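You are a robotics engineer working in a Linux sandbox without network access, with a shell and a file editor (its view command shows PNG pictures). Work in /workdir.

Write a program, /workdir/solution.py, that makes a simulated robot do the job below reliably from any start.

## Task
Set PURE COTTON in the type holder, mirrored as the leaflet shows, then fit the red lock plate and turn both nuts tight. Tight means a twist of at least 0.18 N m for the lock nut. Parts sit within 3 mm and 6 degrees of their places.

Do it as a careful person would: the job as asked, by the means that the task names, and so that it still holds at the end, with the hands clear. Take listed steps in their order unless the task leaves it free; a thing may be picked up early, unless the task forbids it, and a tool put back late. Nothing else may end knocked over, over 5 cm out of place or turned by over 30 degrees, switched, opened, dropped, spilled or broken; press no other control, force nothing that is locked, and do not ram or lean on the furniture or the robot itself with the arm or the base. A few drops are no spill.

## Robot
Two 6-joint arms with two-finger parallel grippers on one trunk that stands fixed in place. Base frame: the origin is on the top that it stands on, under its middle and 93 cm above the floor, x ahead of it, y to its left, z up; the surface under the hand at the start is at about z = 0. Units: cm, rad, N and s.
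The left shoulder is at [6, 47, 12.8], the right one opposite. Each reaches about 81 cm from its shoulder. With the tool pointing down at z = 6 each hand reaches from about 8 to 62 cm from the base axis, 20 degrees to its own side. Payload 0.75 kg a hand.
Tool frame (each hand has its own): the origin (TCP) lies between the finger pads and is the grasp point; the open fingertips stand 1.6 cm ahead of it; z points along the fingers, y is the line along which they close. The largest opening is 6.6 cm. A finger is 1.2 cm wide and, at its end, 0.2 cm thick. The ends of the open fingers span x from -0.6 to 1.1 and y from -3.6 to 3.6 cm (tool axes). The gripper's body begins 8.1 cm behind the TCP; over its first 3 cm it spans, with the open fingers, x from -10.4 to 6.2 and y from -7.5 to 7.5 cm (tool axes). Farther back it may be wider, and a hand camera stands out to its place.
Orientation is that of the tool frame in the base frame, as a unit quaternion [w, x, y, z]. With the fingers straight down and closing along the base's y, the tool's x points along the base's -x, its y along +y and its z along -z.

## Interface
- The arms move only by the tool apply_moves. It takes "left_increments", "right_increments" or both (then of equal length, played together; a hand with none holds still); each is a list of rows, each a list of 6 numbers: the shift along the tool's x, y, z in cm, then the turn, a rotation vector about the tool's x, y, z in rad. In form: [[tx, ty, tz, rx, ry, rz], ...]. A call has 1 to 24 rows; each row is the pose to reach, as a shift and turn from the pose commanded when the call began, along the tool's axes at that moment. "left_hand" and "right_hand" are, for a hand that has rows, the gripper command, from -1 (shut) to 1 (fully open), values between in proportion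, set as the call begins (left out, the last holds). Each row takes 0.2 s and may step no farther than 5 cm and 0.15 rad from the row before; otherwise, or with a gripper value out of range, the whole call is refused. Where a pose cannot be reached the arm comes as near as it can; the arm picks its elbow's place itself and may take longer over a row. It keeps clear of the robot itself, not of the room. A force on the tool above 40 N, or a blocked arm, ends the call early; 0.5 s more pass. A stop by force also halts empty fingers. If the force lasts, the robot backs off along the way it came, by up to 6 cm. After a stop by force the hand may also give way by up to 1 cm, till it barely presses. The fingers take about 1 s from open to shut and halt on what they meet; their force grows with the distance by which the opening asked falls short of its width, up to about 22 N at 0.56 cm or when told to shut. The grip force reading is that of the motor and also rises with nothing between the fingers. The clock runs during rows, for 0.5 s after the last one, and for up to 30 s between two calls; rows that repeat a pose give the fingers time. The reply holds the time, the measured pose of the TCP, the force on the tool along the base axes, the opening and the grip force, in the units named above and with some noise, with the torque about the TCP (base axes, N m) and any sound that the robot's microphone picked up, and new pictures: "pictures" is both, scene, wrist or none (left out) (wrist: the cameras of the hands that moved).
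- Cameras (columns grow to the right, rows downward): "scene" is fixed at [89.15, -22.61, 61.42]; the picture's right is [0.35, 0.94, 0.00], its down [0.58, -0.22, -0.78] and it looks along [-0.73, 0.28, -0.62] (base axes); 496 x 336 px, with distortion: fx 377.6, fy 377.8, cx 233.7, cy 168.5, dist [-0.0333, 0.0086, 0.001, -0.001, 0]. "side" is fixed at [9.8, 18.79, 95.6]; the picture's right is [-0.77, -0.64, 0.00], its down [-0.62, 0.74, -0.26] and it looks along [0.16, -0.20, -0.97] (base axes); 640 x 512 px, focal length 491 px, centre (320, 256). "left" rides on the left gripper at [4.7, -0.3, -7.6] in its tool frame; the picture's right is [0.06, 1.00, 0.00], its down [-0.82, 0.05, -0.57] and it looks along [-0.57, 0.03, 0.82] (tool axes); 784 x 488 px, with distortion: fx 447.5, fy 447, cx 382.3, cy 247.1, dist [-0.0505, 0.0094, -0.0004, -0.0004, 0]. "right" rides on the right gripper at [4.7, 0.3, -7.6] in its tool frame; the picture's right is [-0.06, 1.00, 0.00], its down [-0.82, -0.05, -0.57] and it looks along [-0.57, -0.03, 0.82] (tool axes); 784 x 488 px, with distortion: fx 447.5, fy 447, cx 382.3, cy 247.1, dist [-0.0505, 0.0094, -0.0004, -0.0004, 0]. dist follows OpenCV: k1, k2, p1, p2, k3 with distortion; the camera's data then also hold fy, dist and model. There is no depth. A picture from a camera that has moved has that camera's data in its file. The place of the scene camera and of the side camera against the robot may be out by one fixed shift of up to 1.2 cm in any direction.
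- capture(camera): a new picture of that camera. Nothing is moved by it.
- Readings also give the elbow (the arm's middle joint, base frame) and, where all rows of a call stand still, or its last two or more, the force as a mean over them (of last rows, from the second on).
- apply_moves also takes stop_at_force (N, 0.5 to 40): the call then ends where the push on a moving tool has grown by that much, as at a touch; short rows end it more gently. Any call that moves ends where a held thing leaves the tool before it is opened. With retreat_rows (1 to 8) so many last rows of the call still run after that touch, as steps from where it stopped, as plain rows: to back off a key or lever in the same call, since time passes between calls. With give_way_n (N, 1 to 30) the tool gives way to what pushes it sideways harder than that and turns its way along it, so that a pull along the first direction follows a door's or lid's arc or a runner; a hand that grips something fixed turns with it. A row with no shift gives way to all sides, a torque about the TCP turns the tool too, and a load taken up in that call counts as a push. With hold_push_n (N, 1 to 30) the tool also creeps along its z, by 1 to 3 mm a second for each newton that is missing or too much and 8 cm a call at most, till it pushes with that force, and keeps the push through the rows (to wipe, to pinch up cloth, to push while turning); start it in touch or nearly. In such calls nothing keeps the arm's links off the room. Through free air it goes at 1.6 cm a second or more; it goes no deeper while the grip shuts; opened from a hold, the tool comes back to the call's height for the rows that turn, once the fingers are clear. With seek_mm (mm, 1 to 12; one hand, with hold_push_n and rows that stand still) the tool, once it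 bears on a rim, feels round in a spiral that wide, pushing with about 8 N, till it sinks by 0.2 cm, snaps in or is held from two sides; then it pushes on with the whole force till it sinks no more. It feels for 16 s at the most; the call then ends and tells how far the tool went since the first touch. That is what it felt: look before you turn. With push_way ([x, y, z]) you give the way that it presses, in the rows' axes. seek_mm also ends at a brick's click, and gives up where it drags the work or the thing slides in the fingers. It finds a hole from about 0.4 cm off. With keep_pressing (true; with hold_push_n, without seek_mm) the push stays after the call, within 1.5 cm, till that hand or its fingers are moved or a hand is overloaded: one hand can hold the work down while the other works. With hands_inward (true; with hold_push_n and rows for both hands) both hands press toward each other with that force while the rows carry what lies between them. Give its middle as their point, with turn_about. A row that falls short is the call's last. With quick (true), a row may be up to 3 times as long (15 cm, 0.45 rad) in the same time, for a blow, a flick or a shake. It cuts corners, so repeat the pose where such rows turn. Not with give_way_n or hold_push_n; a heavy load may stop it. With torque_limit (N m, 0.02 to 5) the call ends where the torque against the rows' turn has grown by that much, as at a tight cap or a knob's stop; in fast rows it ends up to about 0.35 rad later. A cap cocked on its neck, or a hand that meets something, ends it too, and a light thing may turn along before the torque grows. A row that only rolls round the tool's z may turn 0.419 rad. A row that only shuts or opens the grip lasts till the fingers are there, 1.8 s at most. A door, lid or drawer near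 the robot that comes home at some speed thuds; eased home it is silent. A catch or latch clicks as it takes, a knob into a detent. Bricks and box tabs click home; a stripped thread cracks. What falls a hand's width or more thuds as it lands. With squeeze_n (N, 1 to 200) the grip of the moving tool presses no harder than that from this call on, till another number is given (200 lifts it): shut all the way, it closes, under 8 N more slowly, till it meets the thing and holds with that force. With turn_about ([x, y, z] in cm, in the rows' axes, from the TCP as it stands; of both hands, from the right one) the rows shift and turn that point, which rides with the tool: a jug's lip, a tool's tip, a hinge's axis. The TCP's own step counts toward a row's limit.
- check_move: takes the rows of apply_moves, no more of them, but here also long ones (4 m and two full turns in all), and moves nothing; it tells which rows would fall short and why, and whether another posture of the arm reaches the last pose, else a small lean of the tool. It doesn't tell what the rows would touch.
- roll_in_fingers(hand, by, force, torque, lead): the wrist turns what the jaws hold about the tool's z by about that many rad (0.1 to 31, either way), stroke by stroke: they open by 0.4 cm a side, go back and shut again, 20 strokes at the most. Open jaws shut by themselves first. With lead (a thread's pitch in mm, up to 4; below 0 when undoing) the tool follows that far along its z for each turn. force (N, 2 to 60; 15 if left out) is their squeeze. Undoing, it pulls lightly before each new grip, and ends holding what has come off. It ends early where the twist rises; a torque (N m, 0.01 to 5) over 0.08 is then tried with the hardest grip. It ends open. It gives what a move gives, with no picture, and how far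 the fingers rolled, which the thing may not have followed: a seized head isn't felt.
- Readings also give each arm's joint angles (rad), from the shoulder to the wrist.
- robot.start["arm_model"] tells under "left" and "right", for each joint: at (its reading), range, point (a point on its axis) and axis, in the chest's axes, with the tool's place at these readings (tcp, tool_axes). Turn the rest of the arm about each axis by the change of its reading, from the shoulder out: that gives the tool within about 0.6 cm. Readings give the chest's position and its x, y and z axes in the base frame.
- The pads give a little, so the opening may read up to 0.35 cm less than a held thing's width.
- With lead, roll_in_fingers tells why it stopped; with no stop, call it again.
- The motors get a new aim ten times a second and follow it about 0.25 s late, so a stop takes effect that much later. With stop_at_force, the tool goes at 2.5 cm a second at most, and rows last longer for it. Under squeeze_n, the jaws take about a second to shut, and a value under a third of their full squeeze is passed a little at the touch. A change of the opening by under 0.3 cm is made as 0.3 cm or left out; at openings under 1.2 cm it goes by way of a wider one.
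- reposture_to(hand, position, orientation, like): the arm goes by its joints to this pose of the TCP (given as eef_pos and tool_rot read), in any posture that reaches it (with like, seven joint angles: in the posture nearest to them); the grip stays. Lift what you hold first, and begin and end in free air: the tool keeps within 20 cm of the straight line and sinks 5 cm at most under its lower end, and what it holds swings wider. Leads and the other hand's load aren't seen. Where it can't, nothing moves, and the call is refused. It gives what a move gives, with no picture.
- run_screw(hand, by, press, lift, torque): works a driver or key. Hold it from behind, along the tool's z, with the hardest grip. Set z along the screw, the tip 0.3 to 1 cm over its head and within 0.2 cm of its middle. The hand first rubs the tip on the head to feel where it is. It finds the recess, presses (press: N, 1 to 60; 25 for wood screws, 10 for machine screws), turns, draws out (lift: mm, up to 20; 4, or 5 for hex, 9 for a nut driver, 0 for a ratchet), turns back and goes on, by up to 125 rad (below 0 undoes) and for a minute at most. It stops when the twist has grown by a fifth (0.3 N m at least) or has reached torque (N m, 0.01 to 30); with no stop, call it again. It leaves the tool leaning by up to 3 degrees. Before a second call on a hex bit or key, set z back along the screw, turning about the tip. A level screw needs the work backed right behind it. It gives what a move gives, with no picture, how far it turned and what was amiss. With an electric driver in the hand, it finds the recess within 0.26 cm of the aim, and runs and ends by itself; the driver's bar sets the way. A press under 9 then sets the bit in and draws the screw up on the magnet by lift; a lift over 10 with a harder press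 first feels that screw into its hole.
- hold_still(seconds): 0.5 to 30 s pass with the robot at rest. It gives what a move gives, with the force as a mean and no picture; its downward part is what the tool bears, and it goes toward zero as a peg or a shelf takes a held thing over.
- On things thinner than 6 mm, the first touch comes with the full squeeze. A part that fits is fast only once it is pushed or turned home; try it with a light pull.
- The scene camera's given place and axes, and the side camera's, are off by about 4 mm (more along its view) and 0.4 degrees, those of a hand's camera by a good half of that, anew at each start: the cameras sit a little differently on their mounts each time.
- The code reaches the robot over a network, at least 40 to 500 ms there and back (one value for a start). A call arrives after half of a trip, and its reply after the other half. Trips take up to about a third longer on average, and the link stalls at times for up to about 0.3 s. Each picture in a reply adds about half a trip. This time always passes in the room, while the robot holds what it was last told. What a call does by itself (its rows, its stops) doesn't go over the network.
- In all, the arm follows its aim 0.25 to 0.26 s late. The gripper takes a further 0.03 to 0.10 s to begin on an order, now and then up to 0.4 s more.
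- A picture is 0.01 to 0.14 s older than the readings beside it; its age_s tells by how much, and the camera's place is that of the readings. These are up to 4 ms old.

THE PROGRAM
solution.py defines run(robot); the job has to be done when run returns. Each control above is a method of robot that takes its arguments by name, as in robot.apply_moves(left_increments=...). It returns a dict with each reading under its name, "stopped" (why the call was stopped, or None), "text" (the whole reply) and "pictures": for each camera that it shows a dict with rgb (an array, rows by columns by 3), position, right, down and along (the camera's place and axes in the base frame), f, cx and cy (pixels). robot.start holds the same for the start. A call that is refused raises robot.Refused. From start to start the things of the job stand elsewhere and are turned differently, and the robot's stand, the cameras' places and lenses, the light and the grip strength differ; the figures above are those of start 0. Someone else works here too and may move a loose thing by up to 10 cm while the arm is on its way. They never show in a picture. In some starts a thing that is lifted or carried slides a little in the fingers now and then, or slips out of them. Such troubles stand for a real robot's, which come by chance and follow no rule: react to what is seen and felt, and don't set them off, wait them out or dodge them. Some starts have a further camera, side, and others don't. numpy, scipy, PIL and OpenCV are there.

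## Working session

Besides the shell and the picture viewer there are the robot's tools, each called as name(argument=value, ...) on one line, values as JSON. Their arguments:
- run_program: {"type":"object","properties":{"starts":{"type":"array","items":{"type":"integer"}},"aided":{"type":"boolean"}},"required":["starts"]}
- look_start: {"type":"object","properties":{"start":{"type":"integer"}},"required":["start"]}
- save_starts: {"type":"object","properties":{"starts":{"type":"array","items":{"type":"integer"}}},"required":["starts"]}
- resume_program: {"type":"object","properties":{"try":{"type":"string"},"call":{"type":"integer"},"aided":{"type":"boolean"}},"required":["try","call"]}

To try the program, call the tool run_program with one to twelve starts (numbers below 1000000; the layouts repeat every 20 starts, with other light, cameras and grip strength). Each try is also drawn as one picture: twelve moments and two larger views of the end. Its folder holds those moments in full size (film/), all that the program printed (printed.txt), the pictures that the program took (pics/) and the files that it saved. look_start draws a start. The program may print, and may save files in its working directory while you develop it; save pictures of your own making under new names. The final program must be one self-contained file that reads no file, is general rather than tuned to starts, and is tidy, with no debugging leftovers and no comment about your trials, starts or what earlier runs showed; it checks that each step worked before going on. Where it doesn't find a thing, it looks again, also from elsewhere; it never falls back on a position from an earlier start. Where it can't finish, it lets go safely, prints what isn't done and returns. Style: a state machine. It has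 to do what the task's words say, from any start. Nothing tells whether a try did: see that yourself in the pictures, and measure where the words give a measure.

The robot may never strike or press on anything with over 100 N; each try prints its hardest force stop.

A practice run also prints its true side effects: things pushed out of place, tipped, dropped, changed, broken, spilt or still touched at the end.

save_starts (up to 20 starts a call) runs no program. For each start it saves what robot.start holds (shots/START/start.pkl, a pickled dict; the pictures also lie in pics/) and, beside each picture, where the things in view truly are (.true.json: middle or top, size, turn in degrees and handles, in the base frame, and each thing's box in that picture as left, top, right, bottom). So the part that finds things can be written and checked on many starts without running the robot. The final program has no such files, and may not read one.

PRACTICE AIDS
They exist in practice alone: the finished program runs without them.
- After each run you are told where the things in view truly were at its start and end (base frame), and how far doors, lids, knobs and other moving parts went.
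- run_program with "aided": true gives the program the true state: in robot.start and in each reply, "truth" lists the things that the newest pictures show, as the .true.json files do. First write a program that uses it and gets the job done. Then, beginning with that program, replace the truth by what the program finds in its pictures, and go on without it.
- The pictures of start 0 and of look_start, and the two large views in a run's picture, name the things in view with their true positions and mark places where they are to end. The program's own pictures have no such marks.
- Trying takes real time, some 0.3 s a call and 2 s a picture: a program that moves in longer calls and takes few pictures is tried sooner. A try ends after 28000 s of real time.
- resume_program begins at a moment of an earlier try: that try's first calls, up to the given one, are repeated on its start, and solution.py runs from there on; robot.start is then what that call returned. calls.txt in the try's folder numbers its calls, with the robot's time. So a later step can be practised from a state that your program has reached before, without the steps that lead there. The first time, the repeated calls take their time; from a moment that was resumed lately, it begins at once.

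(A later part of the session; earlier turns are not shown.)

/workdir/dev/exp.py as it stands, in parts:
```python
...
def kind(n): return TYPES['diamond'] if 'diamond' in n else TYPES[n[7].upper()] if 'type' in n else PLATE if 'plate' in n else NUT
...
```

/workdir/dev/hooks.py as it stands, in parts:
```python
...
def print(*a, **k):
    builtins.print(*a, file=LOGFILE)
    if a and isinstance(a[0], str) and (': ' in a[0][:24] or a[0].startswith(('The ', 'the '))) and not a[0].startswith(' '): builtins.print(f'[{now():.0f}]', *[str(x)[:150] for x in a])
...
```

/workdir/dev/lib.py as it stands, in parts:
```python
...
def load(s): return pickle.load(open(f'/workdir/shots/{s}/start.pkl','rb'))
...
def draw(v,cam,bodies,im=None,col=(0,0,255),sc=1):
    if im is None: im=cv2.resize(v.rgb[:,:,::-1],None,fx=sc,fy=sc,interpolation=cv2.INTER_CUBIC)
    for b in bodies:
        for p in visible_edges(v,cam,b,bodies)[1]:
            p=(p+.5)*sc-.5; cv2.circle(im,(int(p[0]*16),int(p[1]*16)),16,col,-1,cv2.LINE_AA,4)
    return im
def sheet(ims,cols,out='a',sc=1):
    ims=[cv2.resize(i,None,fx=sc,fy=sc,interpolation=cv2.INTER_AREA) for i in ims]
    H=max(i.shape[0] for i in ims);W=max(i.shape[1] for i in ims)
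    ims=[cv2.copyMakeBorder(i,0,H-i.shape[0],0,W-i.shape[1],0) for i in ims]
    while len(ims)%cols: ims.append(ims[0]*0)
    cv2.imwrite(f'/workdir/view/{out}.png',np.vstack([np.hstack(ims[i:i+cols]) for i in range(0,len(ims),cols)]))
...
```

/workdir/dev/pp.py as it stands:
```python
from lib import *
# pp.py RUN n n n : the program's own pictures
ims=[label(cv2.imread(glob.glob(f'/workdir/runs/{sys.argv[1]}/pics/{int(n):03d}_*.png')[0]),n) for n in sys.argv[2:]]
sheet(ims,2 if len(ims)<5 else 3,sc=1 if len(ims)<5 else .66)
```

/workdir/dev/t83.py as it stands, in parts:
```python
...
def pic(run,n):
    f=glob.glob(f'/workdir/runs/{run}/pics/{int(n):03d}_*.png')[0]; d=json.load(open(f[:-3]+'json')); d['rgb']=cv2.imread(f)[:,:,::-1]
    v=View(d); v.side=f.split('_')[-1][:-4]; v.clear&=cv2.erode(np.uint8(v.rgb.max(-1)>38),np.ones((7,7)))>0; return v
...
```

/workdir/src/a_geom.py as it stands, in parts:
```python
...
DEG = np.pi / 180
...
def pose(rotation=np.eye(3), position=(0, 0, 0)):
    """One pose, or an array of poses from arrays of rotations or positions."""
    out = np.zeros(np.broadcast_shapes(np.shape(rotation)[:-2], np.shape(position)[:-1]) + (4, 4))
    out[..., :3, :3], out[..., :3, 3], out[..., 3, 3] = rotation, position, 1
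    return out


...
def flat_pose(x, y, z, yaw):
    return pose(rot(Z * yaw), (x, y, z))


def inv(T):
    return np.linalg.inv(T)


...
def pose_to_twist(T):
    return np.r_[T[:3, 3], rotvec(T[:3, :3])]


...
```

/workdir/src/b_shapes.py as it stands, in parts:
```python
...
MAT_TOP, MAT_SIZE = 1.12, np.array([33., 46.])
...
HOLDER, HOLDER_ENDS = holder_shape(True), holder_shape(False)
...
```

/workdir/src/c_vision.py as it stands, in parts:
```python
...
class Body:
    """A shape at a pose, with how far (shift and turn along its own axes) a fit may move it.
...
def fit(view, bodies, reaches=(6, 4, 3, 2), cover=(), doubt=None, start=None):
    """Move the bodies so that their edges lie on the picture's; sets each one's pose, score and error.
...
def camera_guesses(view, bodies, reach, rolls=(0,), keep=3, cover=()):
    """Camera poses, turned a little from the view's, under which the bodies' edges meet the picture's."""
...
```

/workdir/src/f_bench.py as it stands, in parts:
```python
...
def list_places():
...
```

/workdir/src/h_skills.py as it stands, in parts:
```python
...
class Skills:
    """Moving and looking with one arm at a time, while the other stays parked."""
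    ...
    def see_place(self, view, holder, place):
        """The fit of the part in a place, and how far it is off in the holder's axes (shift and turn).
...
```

View /workdir/view/a.png

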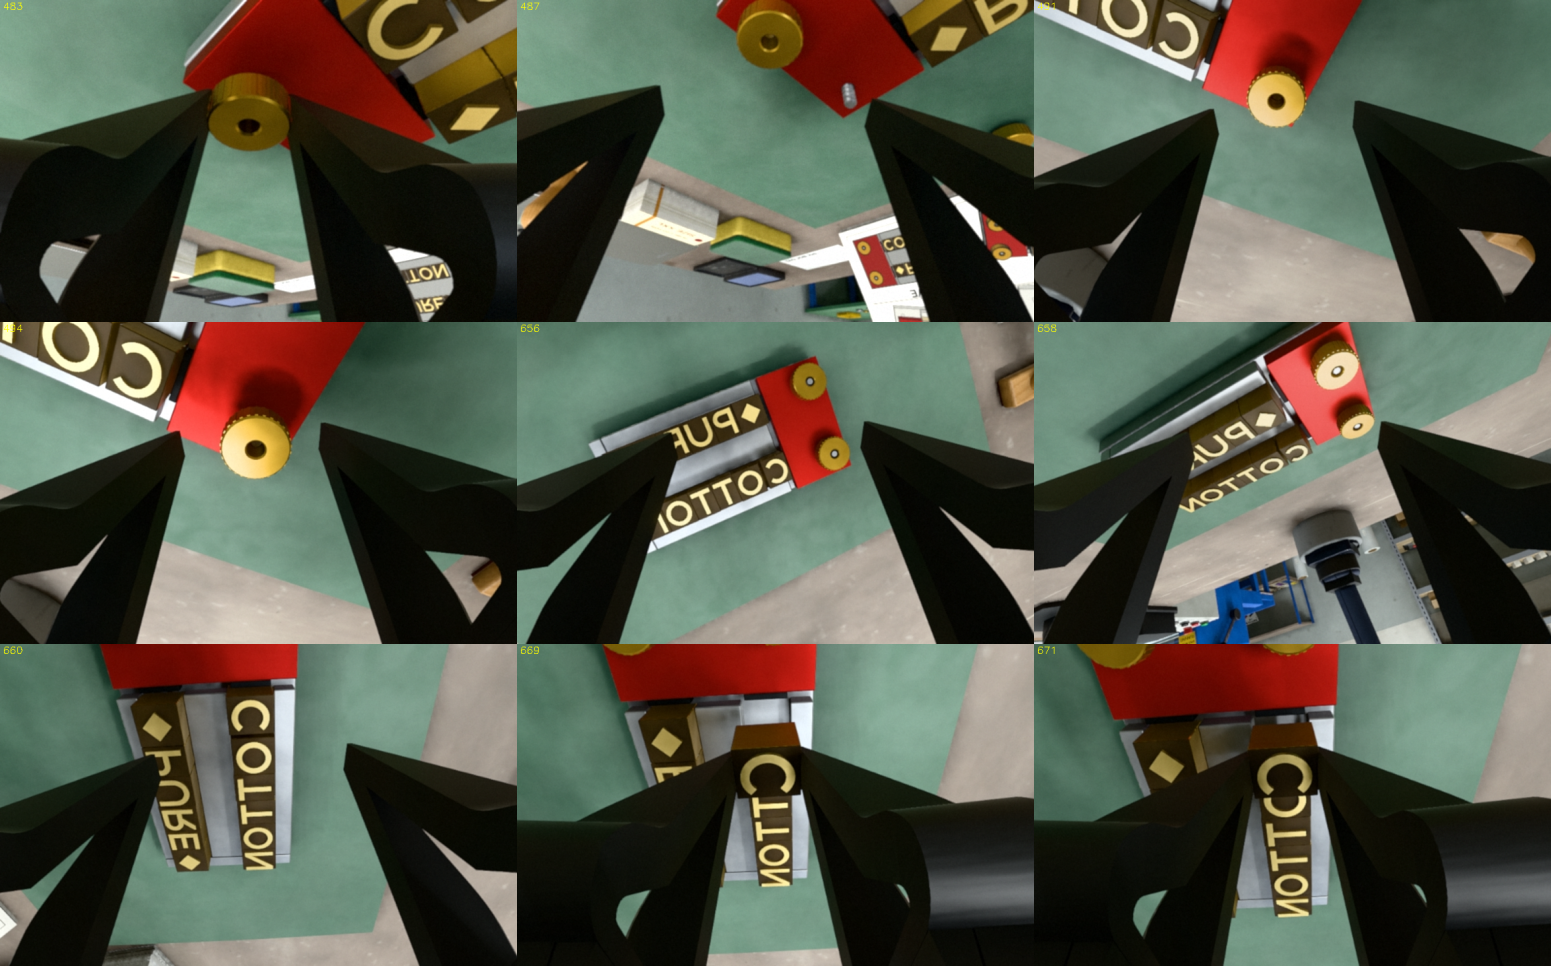

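```bash
cd /workdir/dev; cat > t84.py <<'EOF'
from t83 import *
import types as _t
def holder_in(v,H,places):
    def bodies(): return [Body(HOLDER,H)]+[Body(p.kind.shape,H@p.spot,p.play) for p in places if p.filled]
    opts=[]
    for st in camera_guesses(v,bodies(),66,np.arange(-4,5)*2*DEG,8):
        B=bodies(); cam,info=fit(v,B,(10,7,5,3,2,2),(),np.diag([.6,.6,.6,.04,.04,.06])**2,st)
        opts.append((sum(b.score*b.count for b in B)/sum(b.count for b in B),cam,B))
    sc,cam,B=max(opts,key=lambda o:o[0]); return sc,v.pose@inv(cam)@H,cam,B
if __name__=='__main__':
    run=sys.argv[1]; H=flat_pose(float(sys.argv[2]),float(sys.argv[3]),MAT_TOP,float(sys.argv[4])*DEG); nfill=eval(sys.argv[5]); which=eval(sys.argv[6])
    places=list_places()
    for k in nfill: places[k].filled=True
    sk=Skills.__new__(Skills); sk.bench=_t.SimpleNamespace(places=places); ims=[]
    for n in sys.argv[7:]:
        v=pic(run,n); sc,Hs,cam,B=holder_in(v,H,places); print(n,'holder %.2f'%sc,pose_to_twist(inv(H)@Hs)*[1,1,1,57,57,57])
        bs=[]
        for k in which:
            b,off=sk.see_place(v,Hs,places[k]); print('   ',places[k].kind.name,'%.2f'%b.score,b.count,off*[1,1,1,57,57,57]); bs.append(b)
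        im=draw(v,cam,B); ims.append(draw(v,v.pose,bs,im,(255,255,0)))
    sheet(ims,2)
EOF
grep -i -A3 holder ../shots/19/pics/000_scene.true.json | head -20; python3 - <<'EOF'
import json
d=json.load(open('/workdir/shots/19/pics/000_scene.true.json'))
for t in (d if isinstance(d,list) else d.get('things',d)):
    if 'holder' in str(t): print(t)
EOF
```

```text
{"time_s": 0.0, "things": [{"name": "type holder", "centre": [29.0, -4.4, 2.7], "size": [17.8, 9.2, 3.1], "yaw": -90.0, "tilt": 0, "foot_top_z": [1.1, 4.2], "box": [199, 163, 290, 233]}, {"name": "diamond type", "centre": [47.8, 3.0, 2.3], "size": [2.1, 2.2, 2.3], "yaw": 31.0, "tilt": 0, "foot_top_z": [1.1, 3.4], "box": [177, 252, 195, 273]}, {"name": "letter e type", "centre": [42.2, -21.5, 2.3], "size": [1.6, 2.2, 2.3], "yaw": -95.0, "tilt": 0, "foot_top_z": [1.1, 3.4], "box": [136, 170, 150, 186]}, {"name": "letter r type", "centre": [24.2, -19.8, 2.3], "size": [1.8, 2.2, 2.3], "yaw": 17.0, "tilt": 0, "foot_top_z": [1.1, 3.4], "box": [210, 143, 222, 157]}, {"name": "letter u type", "centre": [19.6, -9.3, 2.3], "size": [2.0, 2.2, 2.3], "yaw": -67.0, "tilt": 0, "foot_top_z": [1.1, 3.4], "box": [255, 156, 268, 172]}, {"name": "letter p type", "centre": [20.3, 8.2, 2.3], "size": [1.7, 2.2, 2.3], "yaw": 3.0, "tilt": 0, "foot_top_z": [1.1, 3.4], "box": [311, 200, 327, 218]}, {"name": "diamond type", "centre": [47.8, -19.3, 2.3], "size": [2.1, 2.2, 2.3], "yaw": -26.0, "tilt": 0, "foot_top_z": [1.1, 3.4], "box": [117, 187, 130, 203]}, {"name": "letter n type", "centre": [45.3, -2.0, 2.3], "size": [1.9, 2.2, 2.3], "yaw": -44.0, "tilt": 0, "foot_top_z": [1.1, 3.4], "box": [175, 230, 189, 248]}, {"name": "letter o type", "centre": [13.3, 3.8, 1.1], "size": [2.0, 2.2, 2.3], "yaw": 109.0, "tilt": 90, "foot_top_z": [0.0, 2.2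], "box": [318, 179, 333, 195]}, {"name": "letter t type", "centre": [36.3, -22.7, 2.3], "size": [1.7, 2.2, 2.3], "yaw": 89.0, "tilt": 0, "foot_top_z": [1.1, 3.4], "box": [157, 157, 171, 172]}, {"name": "letter t type", "centre": [16.5, 15.3, 2.3], "size": [1.7, 2.2, 2.3], "yaw": 76.0, "tilt": 0, "foot_top_z": [1.1, 3.4], "box": [352, 212, 368, 229]}, {"name": "letter o type", "centre": [19.5, -15.6, 2.3], "size": [2.0, 2.2, 2.3], "yaw": 123.0, "tilt": 0, "foot_top_z": [1.1, 3.4], "box": [238, 143, 249, 158]}, {"name": "letter c type", "centre": [19.5, 3.3, 2.3], "size": [1.8, 2.2, 2.3], "yaw": 51.0, "tilt": 0, "foot_top_z": [1.1, 3.4], "box": [297, 187, 310, 201]}, {"name": "lock plate", "centre": [43.0, 14.9, 1.6], "size": [5.2, 9.0, 0.9], "yaw": -98.0, "tilt": 0, "foot_top_z": [1.1, 2.0], "box": [221, 271, 279, 321]}, {"name": "lock nut", "centre": [44.5, -6.0, 1.8], "size": [2.5, 2.5, 1.3], "yaw": -179.0, "tilt": 0, "foot_top_z": [1.1, 2.4], "box": [166, 219, 181, 231]}, {"name": "lock nut", "centre": [41.1, -0.7, 1.8], "size": [2.5, 2.5, 1.3], "yaw": -166.0, "tilt": 0, "foot_top_z": [1.1, 2.4], "box": [198, 226, 212, 240]}]}
{'name': 'type holder', 'centre': [29.0, -4.4, 2.7], 'size': [17.8, 9.2, 3.1], 'yaw': -90.0, 'tilt': 0, 'foot_top_z': [1.1, 4.2], 'box': [199, 163, 290, 233]}
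```

```bash
cd /workdir/dev; python3 t84.py 047_start259 29 -4.4 -90 "range(15)" "[4,5,9,10,11,12]" 656 658
```

```text
656 holder 0.79 [-0.91 -0.18 -0.71  1.1   0.32 -1.08]
    P 0.77 73 [-0.01 -0.01  0.    0.   -0.    0.22]
    diamond 0.92 48 [ 0.01 -0.01  0.    0.    0.    0.37]
    T 0.83 65 [ 0.    0.01 -0.   -0.01  0.    0.13]
    O 0.82 89 [ 0.04 -0.01  0.    0.01  0.02 -0.36]
    C 0.83 63 [ 0.29  0.02  0.02 -0.19  0.55 -0.42]
    lock plate 0.83 129 [ 0.01 -0.03  0.   -0.01 -0.    0.1 ]
658 holder 0.80 [-0.91 -0.39 -0.67  0.53  0.18 -1.77]
    P 0.80 83 [-0.02 -0.02  0.01  0.02 -0.01 -0.03]
    diamond 0.79 96 [-0.01 -0.03  0.01  0.03  0.01  0.04]
    T 0.81 75 [ 0.01 -0.01  0.    0.01  0.01  0.16]
    O 0.85 91 [ 0.05 -0.02  0.01  0.02  0.02  0.08]
    C 0.88 93 [ 0.31  0.02  0.01 -0.01  0.16  0.31]
    lock plate 0.89 118 [-0.   -0.02 -0.01  0.03 -0.   -0.05]
```

View /workdir/view/a.png

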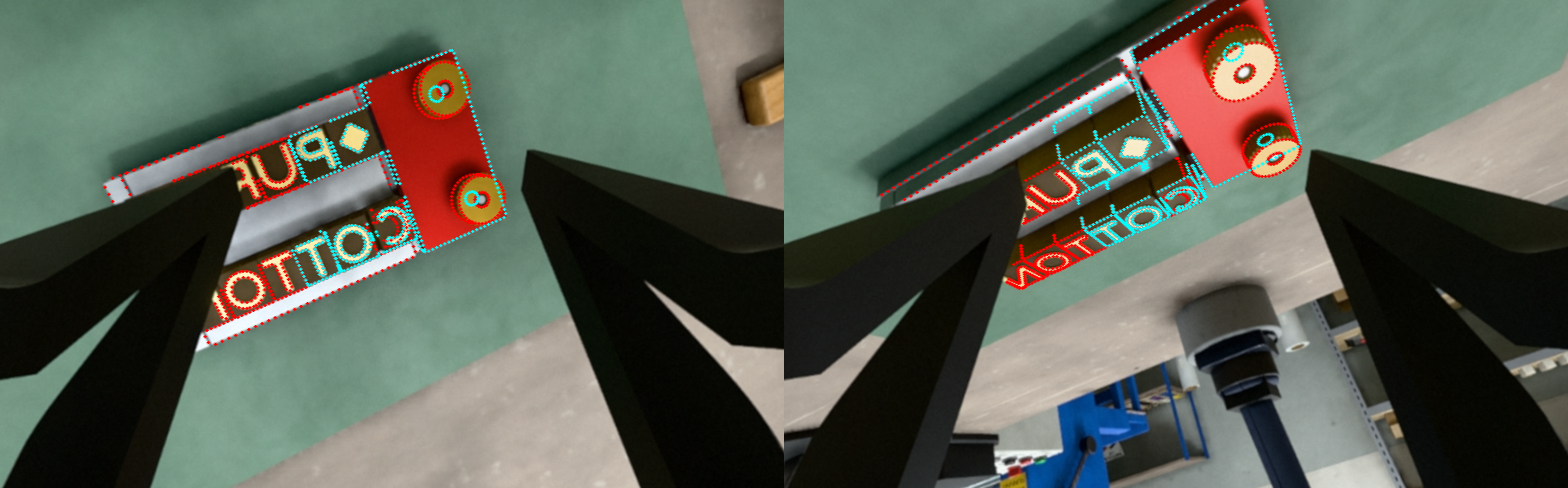

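```bash
cd /workdir/dev; cat t78.py | head -40; cat hooks.py; ls ../runs | tail -80 | tr '\n' ' '; du -sh ../runs; df -h /workdir | tail -1
```

```text
import numpy as np
# end truths of run 043: holder, d,E,R,U,P,d,N,O,T,T,O,C,plate,nut,nut  (x,y,yaw)
D={
227:"28.8 -4.5 -93|31.4 2.2 -93|31.3 .3 -93|31.2 -1.4 -93|31.1 -3.3 -93|31 -5.1 -93|30.9 -7 87|26.9 2.5 -93|26.5 -4.9 87|26.7 -1.3 -93|26.6 -3 -93|26.8 .5 87|26.4 -6.8 -93|28.4 -10.7 -93|31.2 -11.9 0|25.6 -11.6 0",
228:"29.1 -4 -93|31.7 2.7 -93|31.6 .9 -93|31.5 -.8 -93|31.4 -2.7 -93|31.2 -4.5 -93|31.2 -6.5 -93|27.2 3.1 87|27.1 1.1 87|27 -.7 -93|26.9 -2.4 -93|26.8 -4.3 87|26.7 -6.2 -93|28.8 -10.1 -93|25.8 -11 0|31.4 -11.3 0",
229:"33.7 .8 -91|36.1 7.6 89|36 5.8 -91|36.1 4.1 -91|36 2.2 -91|36 .4 -91|35.9 -1.5 89|31.6 7.8 89|31.5 5.8 -91|31.5 3.9 -91|31.5 2.3 -91|31.4 .4 89|31.4 -1.6 -91|33.6 -5.4 -91|30.8 -6.3 0|36.4 -6.5 0",
235:"27.3 -5.3 -91|29.5 -7.6 89|29.6 -.3 -91|29.6 -2 -91|29.6 -3.9 -91|29.6 -5.7 -91|29.6 1.5 89|25.2 1.7 89|25.1 -5.7 89|25.1 -2.2 -91|25 -3.9 -91|25.1 -.3 -91|25 -7.7 -91|27.3 -11.5 -91|30 -12.5 0|24.4 -12.5 0",
210:"28.9 -3.8 -91|31.3 3 -91|31.2 1.2 -91|31.2 -.5 -91|31.2 -2.4 -91|31.1 -4.2 -91|31.1 -6.2 -91|26.8 3.2 89|26.6 -4.2 89|26.7 -.6 -91|26.7 -2.3 -91|26.7 1.2 89|26.5 -6.1 -91|28.7 -9.9 -91|25.9 -10.9 0|31.5 -11 0",
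211:"27.2 .2 -78|28 7.4 102|28.4 5.6 -78|28.7 3.9 -78|29.1 2.1 -78|29.5 .3 -78|29.9 -1.5 -78|23.6 6.6 -78|25.1 -.7 102|24.4 2.8 -78|24.7 1.2 -78|24 4.6 102|25.4 -2.6 -78|28.5 -5.7 -78|31.4 -6.2 0|25.9 -7.4 0",
212:"33.8 .9 -91|36.2 7.7 -91|36.2 5.9 -91|36.2 4.2 -91|36.1 2.3 -91|36.1 .5 -91|36.1 -1.4 -91|31.7 7.9 89|31.6 .5 89|31.6 4 -91|31.6 2.4 -91|31.7 5.9 89|31.5 -1.5 -91|33.8 -5.2 -91|36.5 -6.3 0|30.9 -6.2 0",
213:"25.5 -2 -33|20.9 3.6 -33|22.4 2.6 -33|23.9 1.7 -33|25.5 .7 -33|27 -.3 -33|28.6 -1.4 -33|18.4 -.2 -33|24.6 -4.1 -33|21.6 -2.2 -33|23.1 -3.1 -33|20.1 -1.2 -33|26.3 -5.2 -33|30.6 -5.3 -32|30 -8.2 0|33 -3.5 0",
214:"27.3 -3.9 -29|30.4 -3 -29|24 .6 -29|25.5 -.3 -29|27.1 -1.2 -29|28.7 -2.1 -29|22.4 1.5 151|20.1 -2.4 151|26.6 -6 -29|23.5 -4.3 -29|24.9 -5.1 -29|21.8 -3.4 151|28.3 -7 -29|32.6 -6.8 -29|32.2 -9.8 0|34.9 -4.9 0",
219:"28.7 -4.6 -91|30.9 -7 89|31 .3 -91|31 -1.4 -91|30.9 -3.2 -91|30.9 -5.1 -91|31.1 2.2 89|26.5 2.4 -91|26.4 -5 89|26.4 -3.2 -91|26.5 -1.5 -91|26.5 .4 89|26.4 -7 -91|28.6 -10.7 -91|25.7 -11.8 0|31.3 -11.9 0"}
W=dict(d=2.1,E=1.6,R=1.8,U=2.,P=1.7,N=1.9,O=2.,T=1.7,C=1.8); spots=[]
for row,s in(('dERUPd',1),('NOTTOC',-1)):
    x=-8
    for n in row: spots.append((n,x+W[n]/2,s*2.257)); x+=W[n]
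spots+=[('p',7.16-.9,0),('n',7.16,2.81),('n',7.16,-2.81)]
for s,t in D.items():
    v=np.array([[float(x) for x in p.split()] for p in t.split('|')]); h=v[0]; a=np.radians(h[2]); R=np.array([[np.cos(a),np.sin(a)],[-np.sin(a),np.cos(a)]])
    out=[]
    for n,p in zip('dERUPdNOTTOCpnn',v[1:]):
        q=R@(p[:2]-h[:2]); d=min((q-(x,y) for m,x,y in spots if m==n),key=np.linalg.norm)
        per=180 if n in'dNO' else 360; yaw=0 if n=='n' else (p[2]-h[2]+per/2)%per-per/2
        out.append((n,np.linalg.norm(d),d[0],yaw))
    print(s,'worst %.2f'%max(o[1] for o in out),'yaw',max(abs(o[3]) for o in out),' '.join(f'{n}{dx:+.2f}' for n,_,dx,_ in out))


# ===== dev hooks =====
import pickle, time, traceback, builtins
LOGFILE = open('log.txt', 'w', buffering=1)
def print(*a, **k):
    builtins.print(*a, file=LOGFILE)
    if a and isinstance(a[0], str) and (': ' in a[0][:24] or a[0].startswith(('The ', 'the '))) and not a[0].startswith(' '): builtins.print(f'[{now():.0f}]', *[str(x)[:150] for x in a])
np.set_printoptions(precision=2, suppress=True, linewidth=200)
LOG = {'views': [], 'job': None, 'truth': None, 'state': ''}
def tw(T): return pose_to_twist(T) * [1, 1, 1, 57.3, 57.3, 57.3]
def now(): return LOG['job'].link.reading.get('time', 0)
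def hook(cls, name, after=None, before=None):
    f = getattr(cls, name) if cls else globals()[name]
    def g(*a, **k):
        if before: before(*a, **k)
        r = f(*a, **k)
        if after: after(r, *a, **k)
        return r
    g.__name__ = name
    if cls: setattr(cls, name, g)
    else: globals()[name] = g
def desc(p): return f"{p.kind.name if p.sure else '?' + p.kind.name}@{p.centre}y{yaw_of(p.pose) / DEG:.0f}t{tilt_of(p.pose) / DEG:.0f}"
def _look(v, arm):
    j = LOG['job']; v.index = len(LOG['views'])
    LOG['views'].append(dict(jpg=cv2.imencode('.webp', v.rgb, [cv2.IMWRITE_WEBP_QUALITY, 97])[1], K=v.K, pose=v.pose, clear=np.packbits(v.clear), side=arm.side, gap=arm.gap, tool=arm.tool, mount=arm.mount(),
        q=arm.angles, state=LOG['state'], time=now(), load=arm.load and (arm.load.kind.name, arm.load.pose.copy()), mat=j.bench.mat, holder=j.bench.holder,
        cal=(j.calibration.mean.copy(), j.calibration.covariance.copy()), truth=LOG['truth'], places=[(p.kind.name, p.spot.copy(), p.filled) for p in j.bench.places], parts=[(p.kind.name, p.pose.copy(), p.sure) for p in j.bench.parts]))
    print(f'   look #{v.index} {arm.side} t={now():.0f}')
hook(Arm, 'look', _look)
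def _match(r, s, view, cover=(), by_ends=False):
    H = r.holder; LOG['views'][view.index]['seen_holder'] = H
    t = next((t for t in LOG['truth'] or [] if 'holder' in t['name']), None)
    print(f'      holder {r.score:.2f} off {tw(inv(s.calibration.holder()) @ H)} at {H[:2, 3]} {yaw_of(H) / DEG:.1f}', f"true {t['centre'][:2]} {t['yaw']}" if t else '')
hook(Skills, 'match_holder', _match)
def _place(r, s, view, holder, place): print(f'      place {place.kind.name} {r[0].score:.2f} n{r[0].count} off {r[1] * [1, 1, 1, 57.3, 57.3, 57.3]}')
hook(Skills, 'see_place', _place)
def _nudge(r, a, target, *x, **k):
    H = LOG['job'].bench.holder[:3, :3]
    print(f'         nudge miss {H.T @ (apply(a.tool, TIP) - apply(target, TIP))} {"trim" * bool(norm((target - LOG["before"])[:3] @ (0, 0, -a.kinematics.hand, 1)) < 1e-4)} F {np.round(H.T @ a.read("contact_force"))} t={now():.0f}')
hook(Arm, 'nudge', _nudge, lambda a, *x, **k: LOG.update(before=a.tool))
hook(Skills, 'steer', lambda r, s, t, w, *x: print(f'        steer {r}'))
hook(Arm, 'roll', lambda r, a, by, *x, **k: print(f'         roll {by:.2f} -> {r and r[:17]} q5 {a.joints[5]:.2f} twist {a.twist:.2f} gap {a.gap} z {a.tool[2, 3]:.2f} t={now():.0f}'))
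hook(Arm, 'grip', lambda r, a, o, *x, **k: o == 0 and print(f'         shut gap {a.gap} gf {a.read("grip_force")}'))
hook(Bench, 'confirm', lambda r, b, v, e: print('      confirm', r and desc(r)))
hook(None, 'searched', lambda r, v, p, *a: print(f'      searched {r.score:.2f} n{r.count} moved {tw(inv(p.pose) @ r.pose)}'))
LOG['moves'] = []
def _play(r, a, poses, opening=None, **k):
    LOG['moves'].append(dict(side=a.side, state=LOG['state'], t=now(), rows=a.kinematics.inverse(np.array(poses))[0], cmd=a.joints, q=a.angles, raw=a.read('joint angles') if f'{a.side}_joint angles' in a.link.reading else None, F=a.read('contact_force'), load=bool(a.load), stopped=r))
hook(Arm, 'play', _play)
def _capture(f):
    def g(**k):
        r = f(**k); LOG['truth'] = r.get('truth'); return r
    return g
class Spy:
    def __init__(s, r): s.r = r; s.capture = _capture(r.capture)
    def __getattr__(s, n): return getattr(s.r, n)
def _load(b, s, view):
    LOG['views'][view.index]['seen_load'] = s.arm.load.pose.copy()
    print(f'      load {b.score:.2f} n{b.count} vs plan {tw(inv(s.plan.grip.hold) @ s.arm.mount() @ b.pose)} gap {s.arm.gap}')
hook(Skills, 'see_load', _load)
def _call(r, s, name, **k):
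    extra = [l for l in r['text'].split('\n') if not l.startswith(('left_', 'right_', 'chest', 'time', 'taken')) and 'joints allow' not in l and 'torque grew' not in l]
    if extra: print('      reply:', extra)
hook(Link, 'call', _call)
hook(None, 'read_block', lambda r, *a: print('      read_block', desc(r[0]), r[0].kind.size, r[0].pose[:3, 2], r[1]))
hook(None, 'identify', lambda r, *a: print(f'      identify {r[0]:.2f}', r[1] and desc(r[1])))
def _state(name):
    def before(s, **k):
        LOG['state'] = name
        if name != 'choose': print(f'{name} t={now():.0f} cpu={time.process_time() - LOG["cpu"]:.0f} {s.arm.side}')
        if name in ('approach',): p = s.plan; print(f'   {p.grip.arm.side} {desc(p.grip.part)} -> {"place" if p.place else "aside " + str(p.spot[:3, 3]) + " tilt %.0f" % (tilt_of(p.spot) / DEG)} tooltilt {angle_between((p.grip.part.pose @ p.grip.tool)[:3, 2], -Z) / DEG:.0f} open {p.grip.opening:.1f} cost {p.cost:.1f}')
        if name == 'inspect': print('  ', desc(s.doubtful))
    def after(r, s, **k):
        if name == 'survey' and s.unseen is None: print('   mat', s.bench.mat[:2, 3], yaw_of(s.bench.mat) / DEG, 'parts', len(s.bench.parts)); [print('     ', desc(p)) for p in s.bench.parts]
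    hook(Job, name, after, before)
for n in ('find_holder', 'calibrate', 'survey', 'choose', 'inspect', 'approach', 'go_down', 'push', 'pick', 'put_aside', 'set_part', 'release', 'check_holder', 'reach_nut', 'run_nut_down', 'tighten_nut', 'recover', 'finish', 'choose_for_load', 'begin_survey'):
    if hasattr(Job, n): _state(n)
def run(robot):
    LOG['cpu'] = time.process_time()
    LOG['job'] = job = Job(Spy(robot))
    try: job.run()
    except Exception: print('ERROR: ' + traceback.format_exc()[-140:]); print(' ' + traceback.format_exc())
    finally: pickle.dump(LOG['views'], open('views.pkl', 'wb')); pickle.dump(LOG['moves'], open('moves.pkl', 'wb'))
031_start161 031_start162 031_start163 031_start164 031_start165 031_start166 031_start167 031_start168 031_start179 032_start150 032_start151 032_start152 032_start163 033_start153 033_start154 033_start163 034_start169 034_start170 034_start171 034_start172 034_start173 034_start174 034_start175 034_start176 034_start177 034_start178 035_start200 035_start201 035_start202 035_start203 035_start204 035_start205 035_start206 035_start207 035_start208 035_start209 036_start207 037_start7 038_start209 039_start209 040_start209 041_start209 042_start7 043_start210 043_start211 043_start212 043_start213 043_start214 043_start219 043_start227 043_start228 043_start229 043_start235 044_start220 044_start221 044_start222 044_start223 044_start224 044_start225 044_start226 044_start236 044_start237 044_start238 045_start224 045_start244 045_start264 046_start224 046_start264 046_start284 046_start304 047_start240 047_start243 047_start246 047_start247 047_start248 047_start249 047_start251 047_start254 047_start257 047_start259 3.2G	../runs
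/dev/vda        252G  4.8G   77G   6% /
```

```bash
cd /workdir/dev; python3 pp.py 047_start259 392 394 401 403 412 416 418 420 448
```

```text
(no output)
```

View /workdir/view/a.png

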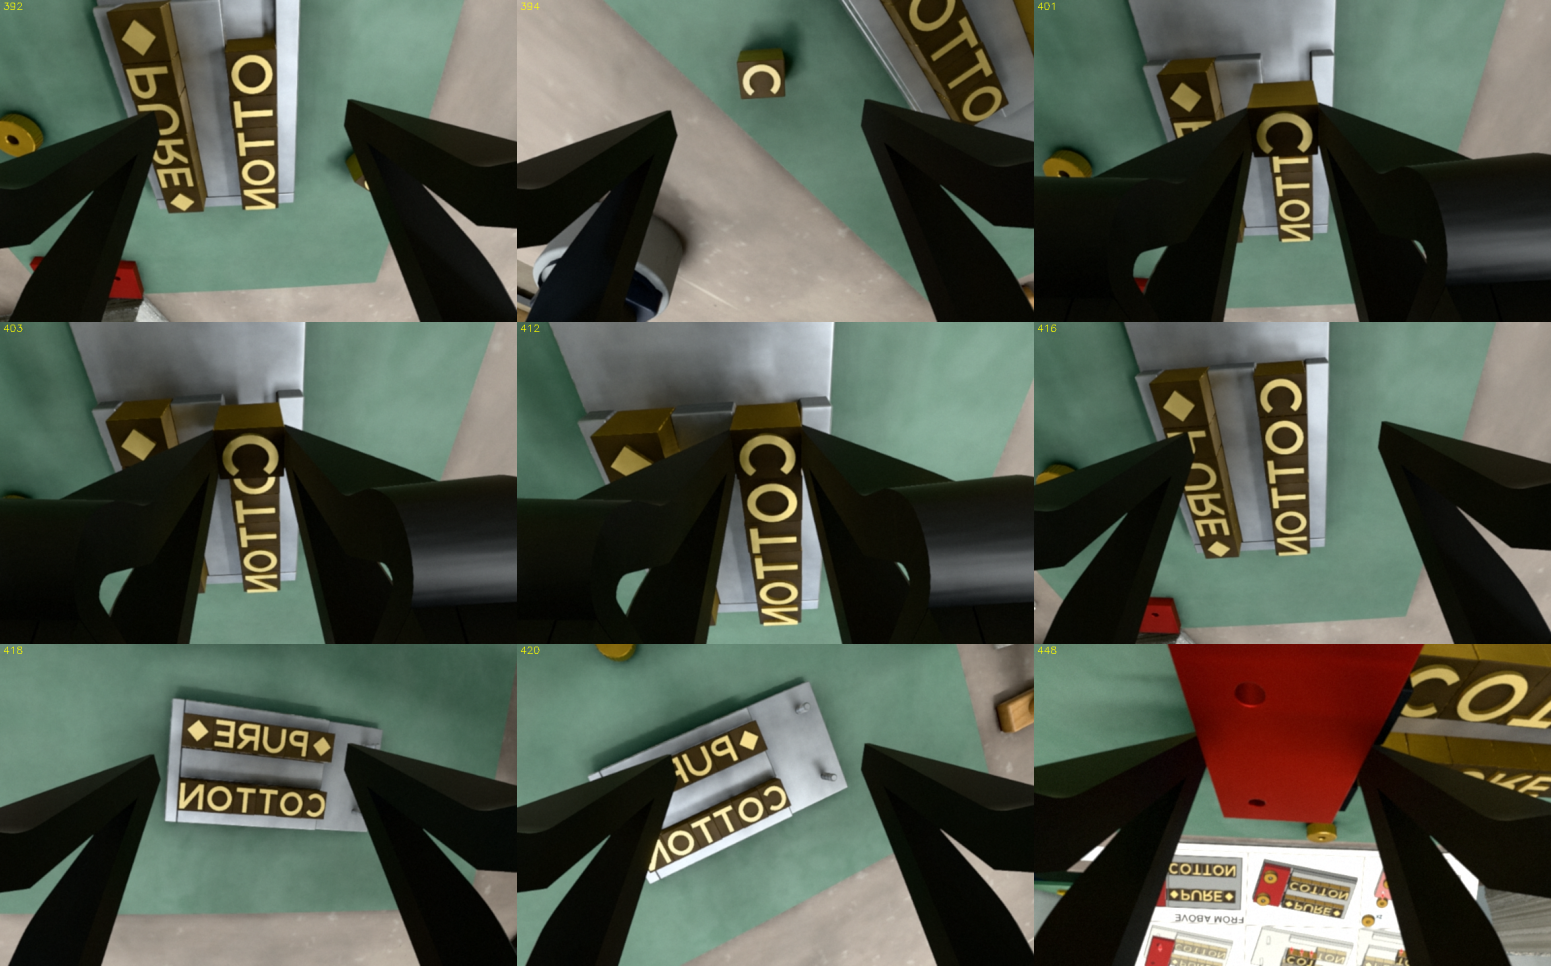

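```bash
cd /workdir/dev; python3 t84.py 047_start259 29 -4.4 -90 "range(12)" "[0,5,6,9,10,11]" 416 418 420; python3 t78.py; python3 - <<'EOF'
import glob,re,collections,numpy as np
D=collections.defaultdict(list)
for f in sorted(glob.glob('/workdir/runs/0[234]*/log.txt')):
    st=''
    for l in open(f):
        if not l.startswith(' '): st=l.split()[0] if l.split() else st
        m=re.match(r'\s+place (.*) (\d\.\d\d) n(\d+) off \[(.*)\]',l)
        if m and float(m[2])>.45: D[st,m[1]].append([float(x) for x in m[4].split()])
for k,v in sorted(D.items()):
    v=np.array(v); print(k,len(v),'x pct',np.percentile(v[:,0],(0,10,50,90,97,100)).round(2),'y',np.percentile(v[:,1],(0,50,100)).round(2),'z',np.percentile(v[:,2],(0,50,100)).round(2))
EOF
```

```text
416 holder 0.50 [-0.61  0.23 -0.05  2.35 -0.89  0.59]
    diamond 0.65 77 [ 0.03 -0.06 -0.01  0.04  0.    0.34]
    diamond 0.23 81 [ 0.02 -0.   -0.   -0.    0.01 -0.18]
    N 0.80 98 [-0.05 -0.01  0.    0.   -0.01 -0.26]
    T 0.76 54 [-0.09 -0.01  0.01  0.   -0.04 -0.29]
    O 0.86 57 [-0.15 -0.03 -0.13 -0.19 -1.5  -0.07]
    C 0.78 61 [-0.13 -0.01 -0.05  0.21 -1.04 -1.88]
418 holder 0.80 [-0.84 -0.03 -0.56 -0.36  0.37  0.65]
    diamond 0.82 72 [ 0.02 -0.    0.   -0.02  0.01 -0.09]
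    diamond 0.74 92 [ 0.01 -0.02  0.    0.   -0.   -0.11]
    N 0.89 78 [ 0.02  0.01  0.   -0.    0.01 -0.02]
    T 0.81 47 [-0.01  0.   -0.   -0.    0.   -0.02]
    O 0.80 76 [ 0.02 -0.01  0.    0.01  0.01 -0.21]
    C 0.76 73 [ 0.06  0.    0.   -0.    0.01 -0.21]
420 holder 0.82 [-0.91 -0.07 -0.71  0.91  0.57  0.42]
    diamond 0.00 0 [ 0. -0.  0. -0.  0.  0.]
    diamond 0.91 61 [-0.02 -0.    0.    0.   -0.    0.02]
    N 0.81 51 [ 0.01 -0.   -0.    0.    0.   -0.06]
    T 0.84 65 [-0.01  0.02 -0.   -0.01  0.    0.07]
    O 0.82 89 [ 0.03 -0.01  0.    0.    0.01 -0.46]
    C 0.89 81 [ 0.15  0.01 -0.01  0.02  0.17  0.2 ]
227 worst 0.22 yaw 0.0 d+0.12 E+0.18 R+0.18 U+0.18 P+0.13 d+0.14 N+0.16 O+0.22 T+0.16 T+0.17 O+0.21 C+0.22 p-0.05 n+0.10 n+0.10
228 worst 0.15 yaw 0.0 d+0.12 E+0.08 R+0.08 U+0.08 P+0.04 d+0.14 N+0.06 O+0.11 T+0.06 T+0.07 O+0.12 C+0.12 p-0.15 n+0.00 n+0.01
229 worst 0.24 yaw 0.0 d+0.11 E+0.06 R+0.06 U+0.06 P+0.01 d+0.01 N+0.09 O+0.14 T+0.19 T+0.09 O+0.14 C+0.24 p-0.06 n-0.01 n+0.09
235 worst 0.24 yaw 0.0 d+0.01 E+0.06 R+0.06 U+0.06 P+0.01 d+0.11 N+0.09 O+0.14 T+0.19 T+0.19 O+0.14 C+0.24 p-0.06 n-0.01 n+0.09
210 worst 0.18 yaw 0.0 d+0.11 E+0.06 R+0.06 U+0.06 P+0.01 d+0.11 N+0.09 O+0.14 T+0.09 T+0.09 O+0.14 C+0.14 p-0.16 n-0.01 n-0.01
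211 worst 0.22 yaw 0.0 d+0.07 E+0.07 R+0.09 U+0.04 P+0.03 d-0.03 N+0.04 O+0.14 T+0.12 T+0.05 O+0.13 C+0.16 p-0.22 n-0.03 n+0.00
212 worst 0.24 yaw 0.0 d+0.11 E+0.06 R+0.06 U+0.06 P+0.01 d+0.01 N+0.09 O+0.14 T+0.19 T+0.09 O+0.14 C+0.24 p-0.16 n-0.01 n-0.01
213 worst 0.21 yaw 1.0 d+0.04 E-0.01 R+0.04 U+0.03 P-0.02 d+0.02 N+0.12 O+0.09 T+0.09 T+0.14 O+0.14 C+0.21 p-0.19 n-0.01 n-0.05
214 worst 0.22 yaw 0.0 d+0.02 E+0.03 R+0.08 U+0.02 P+0.00 d+0.05 N+0.03 O+0.11 T+0.12 T+0.03 O+0.05 C+0.18 p-0.22 n-0.01 n-0.03
219 worst 0.24 yaw 0.0 d+0.11 E+0.16 R+0.16 U+0.06 P+0.11 d+0.11 N+0.09 O+0.14 T+0.19 T+0.19 O+0.14 C+0.24 p-0.16 n+0.09 n+0.09
('check_holder', 'C') 116 x pct [0.06 0.08 0.16 0.24 0.28 0.29] y [-0.05 -0.    0.09] z [-0.08  0.    0.6 ]
('check_holder', 'E') 121 x pct [-0.05 -0.02  0.    0.02  0.03  0.07] y [-0.09  0.01  0.04] z [0.   0.   0.57]
('check_holder', 'N') 120 x pct [-0.03 -0.01  0.01  0.03  0.03  0.06] y [-0.04  0.01  0.04] z [0. 0. 0.]
('check_holder', 'O') 236 x pct [0.   0.02 0.04 0.06 0.08 0.11] y [-0.04  0.01  0.04] z [0. 0. 0.]
('check_holder', 'P') 116 x pct [-0.05 -0.04 -0.02  0.    0.01  0.01] y [-0.02  0.01  0.05] z [0. 0. 0.]
('check_holder', 'R') 120 x pct [-0.04 -0.01  0.01  0.02  0.03  0.21] y [-0.1  -0.01  0.04] z [0.   0.   0.64]
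('check_holder', 'T') 238 x pct [-0.01  0.    0.02  0.04  0.06  0.12] y [-0.04  0.    0.08] z [0.   0.   0.03]
('check_holder', 'U') 118 x pct [-0.18 -0.02 -0.01  0.    0.    0.02] y [-0.12  0.01  0.04] z [ 0.   -0.    0.63]
('check_holder', 'diamond') 241 x pct [-0.12 -0.02  0.01  0.04  0.06  0.1 ] y [-0.1   0.    0.04] z [0.   0.   0.61]
('check_holder', 'lock nut') 148 x pct [-0.19 -0.03 -0.01  0.    0.01  0.01] y [-0.05 -0.    0.18] z [-0.14  0.    0.64]
('check_holder', 'lock plate') 102 x pct [-0.07 -0.03  0.01  0.06  0.07  0.09] y [-0.06 -0.02  0.04] z [-0.05  0.    0.01]
('release', 'C') 45 x pct [0.04 0.08 0.1  0.22 0.24 0.27] y [-0.05  0.    0.03] z [-0.01  0.    0.12]
('release', 'E') 45 x pct [-0.04 -0.03  0.    0.04  0.05  0.08] y [-0.03  0.01  0.03] z [0. 0. 0.]
('release', 'N') 45 x pct [-0.05 -0.01  0.03  0.08  0.12  0.27] y [-0.05  0.    0.02] z [-0.05  0.    0.01]
('release', 'O') 90 x pct [0.   0.03 0.06 0.1  0.2  0.28] y [-0.03  0.    0.03] z [-0.01  0.    0.13]
('release', 'P') 44 x pct [-0.06 -0.05 -0.01  0.03  0.07  0.27] y [-0.02  0.    0.03] z [0. 0. 0.]
('release', 'R') 44 x pct [-0.03 -0.02  0.    0.06  0.07  0.07] y [-0.03 -0.01  0.03] z [0.   0.   0.01]
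('release', 'T') 90 x pct [-0.02  0.02  0.05  0.09  0.2   0.29] y [-0.04  0.    0.03] z [-0.03  0.    0.08]
('release', 'U') 44 x pct [-0.06 -0.04 -0.    0.03  0.04  0.06] y [-0.03  0.01  0.04] z [-0.01  0.    0.  ]
('release', 'diamond') 89 x pct [-0.06 -0.03  0.01  0.09  0.14  0.16] y [-0.04 -0.01  0.03] z [-0.01  0.    0.02]
('release', 'lock nut') 138 x pct [-0.08 -0.02  0.    0.03  0.05  0.15] y [-0.15 -0.    0.05] z [-0.24  0.63  1.14]
('release', 'lock plate') 59 x pct [-0.07 -0.04  0.    0.02  0.03  0.03] y [-0.05 -0.01  0.04] z [-0.01  0.    0.01]
('the', 'lock nut') 2 x pct [-0.01 -0.01  0.    0.01  0.01  0.01] y [0.01 0.02 0.02] z [0.04 0.07 0.1 ]
```

View /workdir/start0/pics/000_side.png

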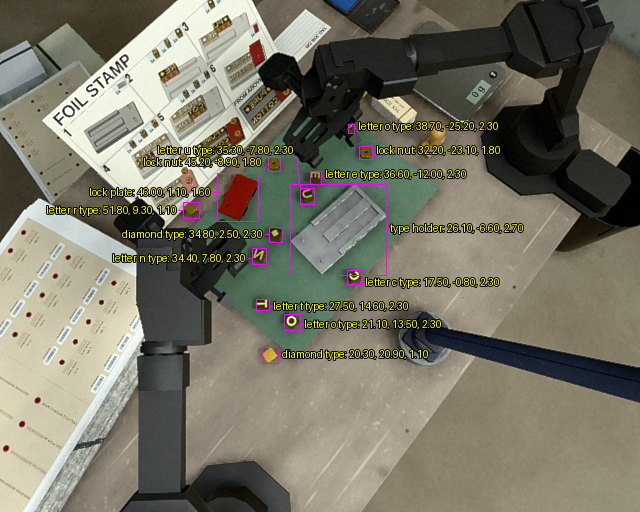

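```bash
cd /workdir/dev; ls; grep -l -i "leaflet" *.py
```

```text
__pycache__
base.py
cal1.pkl
cal1.py
cal2.py
crop.py
d20.py
exp.py
fing.py
fith.py
fith2.py
fith3.py
flipnut.py
hooks.py
judge.py
lg.sh
lib.py
liftnut.py
misaim.py
mont.py
notypes.py
nutlog.py
pp.py
probe1.py
probe2.py
probe3.py
seektest.py
sheet.py
show.py
summ.py
t1.py
t10.py
t11.py
t12.py
t13.py
t14.py
t15.py
t2.py
t20.py
t21.py
t22.py
t3.py
t30.py
t31.py
t32.py
t33.py
t34.py
t35.py
t36.py
t37.py
t38.py
t39.py
t4.py
t40.py
t41.py
t42.py
t43.py
t44.py
t45.py
t46.py
t47.py
t48.py
t49.py
t5.py
t50.py
t51.py
t52.py
t53.py
t54.py
t55.py
t56.py
t57.py
t58.py
t59.py
t6.py
t60.py
t61.py
t62.py
t63.py
t64.py
t65.py
t66.py
t7.py
t70.py
t71.py
t72.py
t73.py
t74.py
t75.py
t76.py
t77.py
t78.py
t79.py
t8.py
t80.py
t81.py
t82.py
t83.py
t84.py
t9.py
vis0.py
x1.py
x2.py
x3.py
x4.py
zoom.py
```

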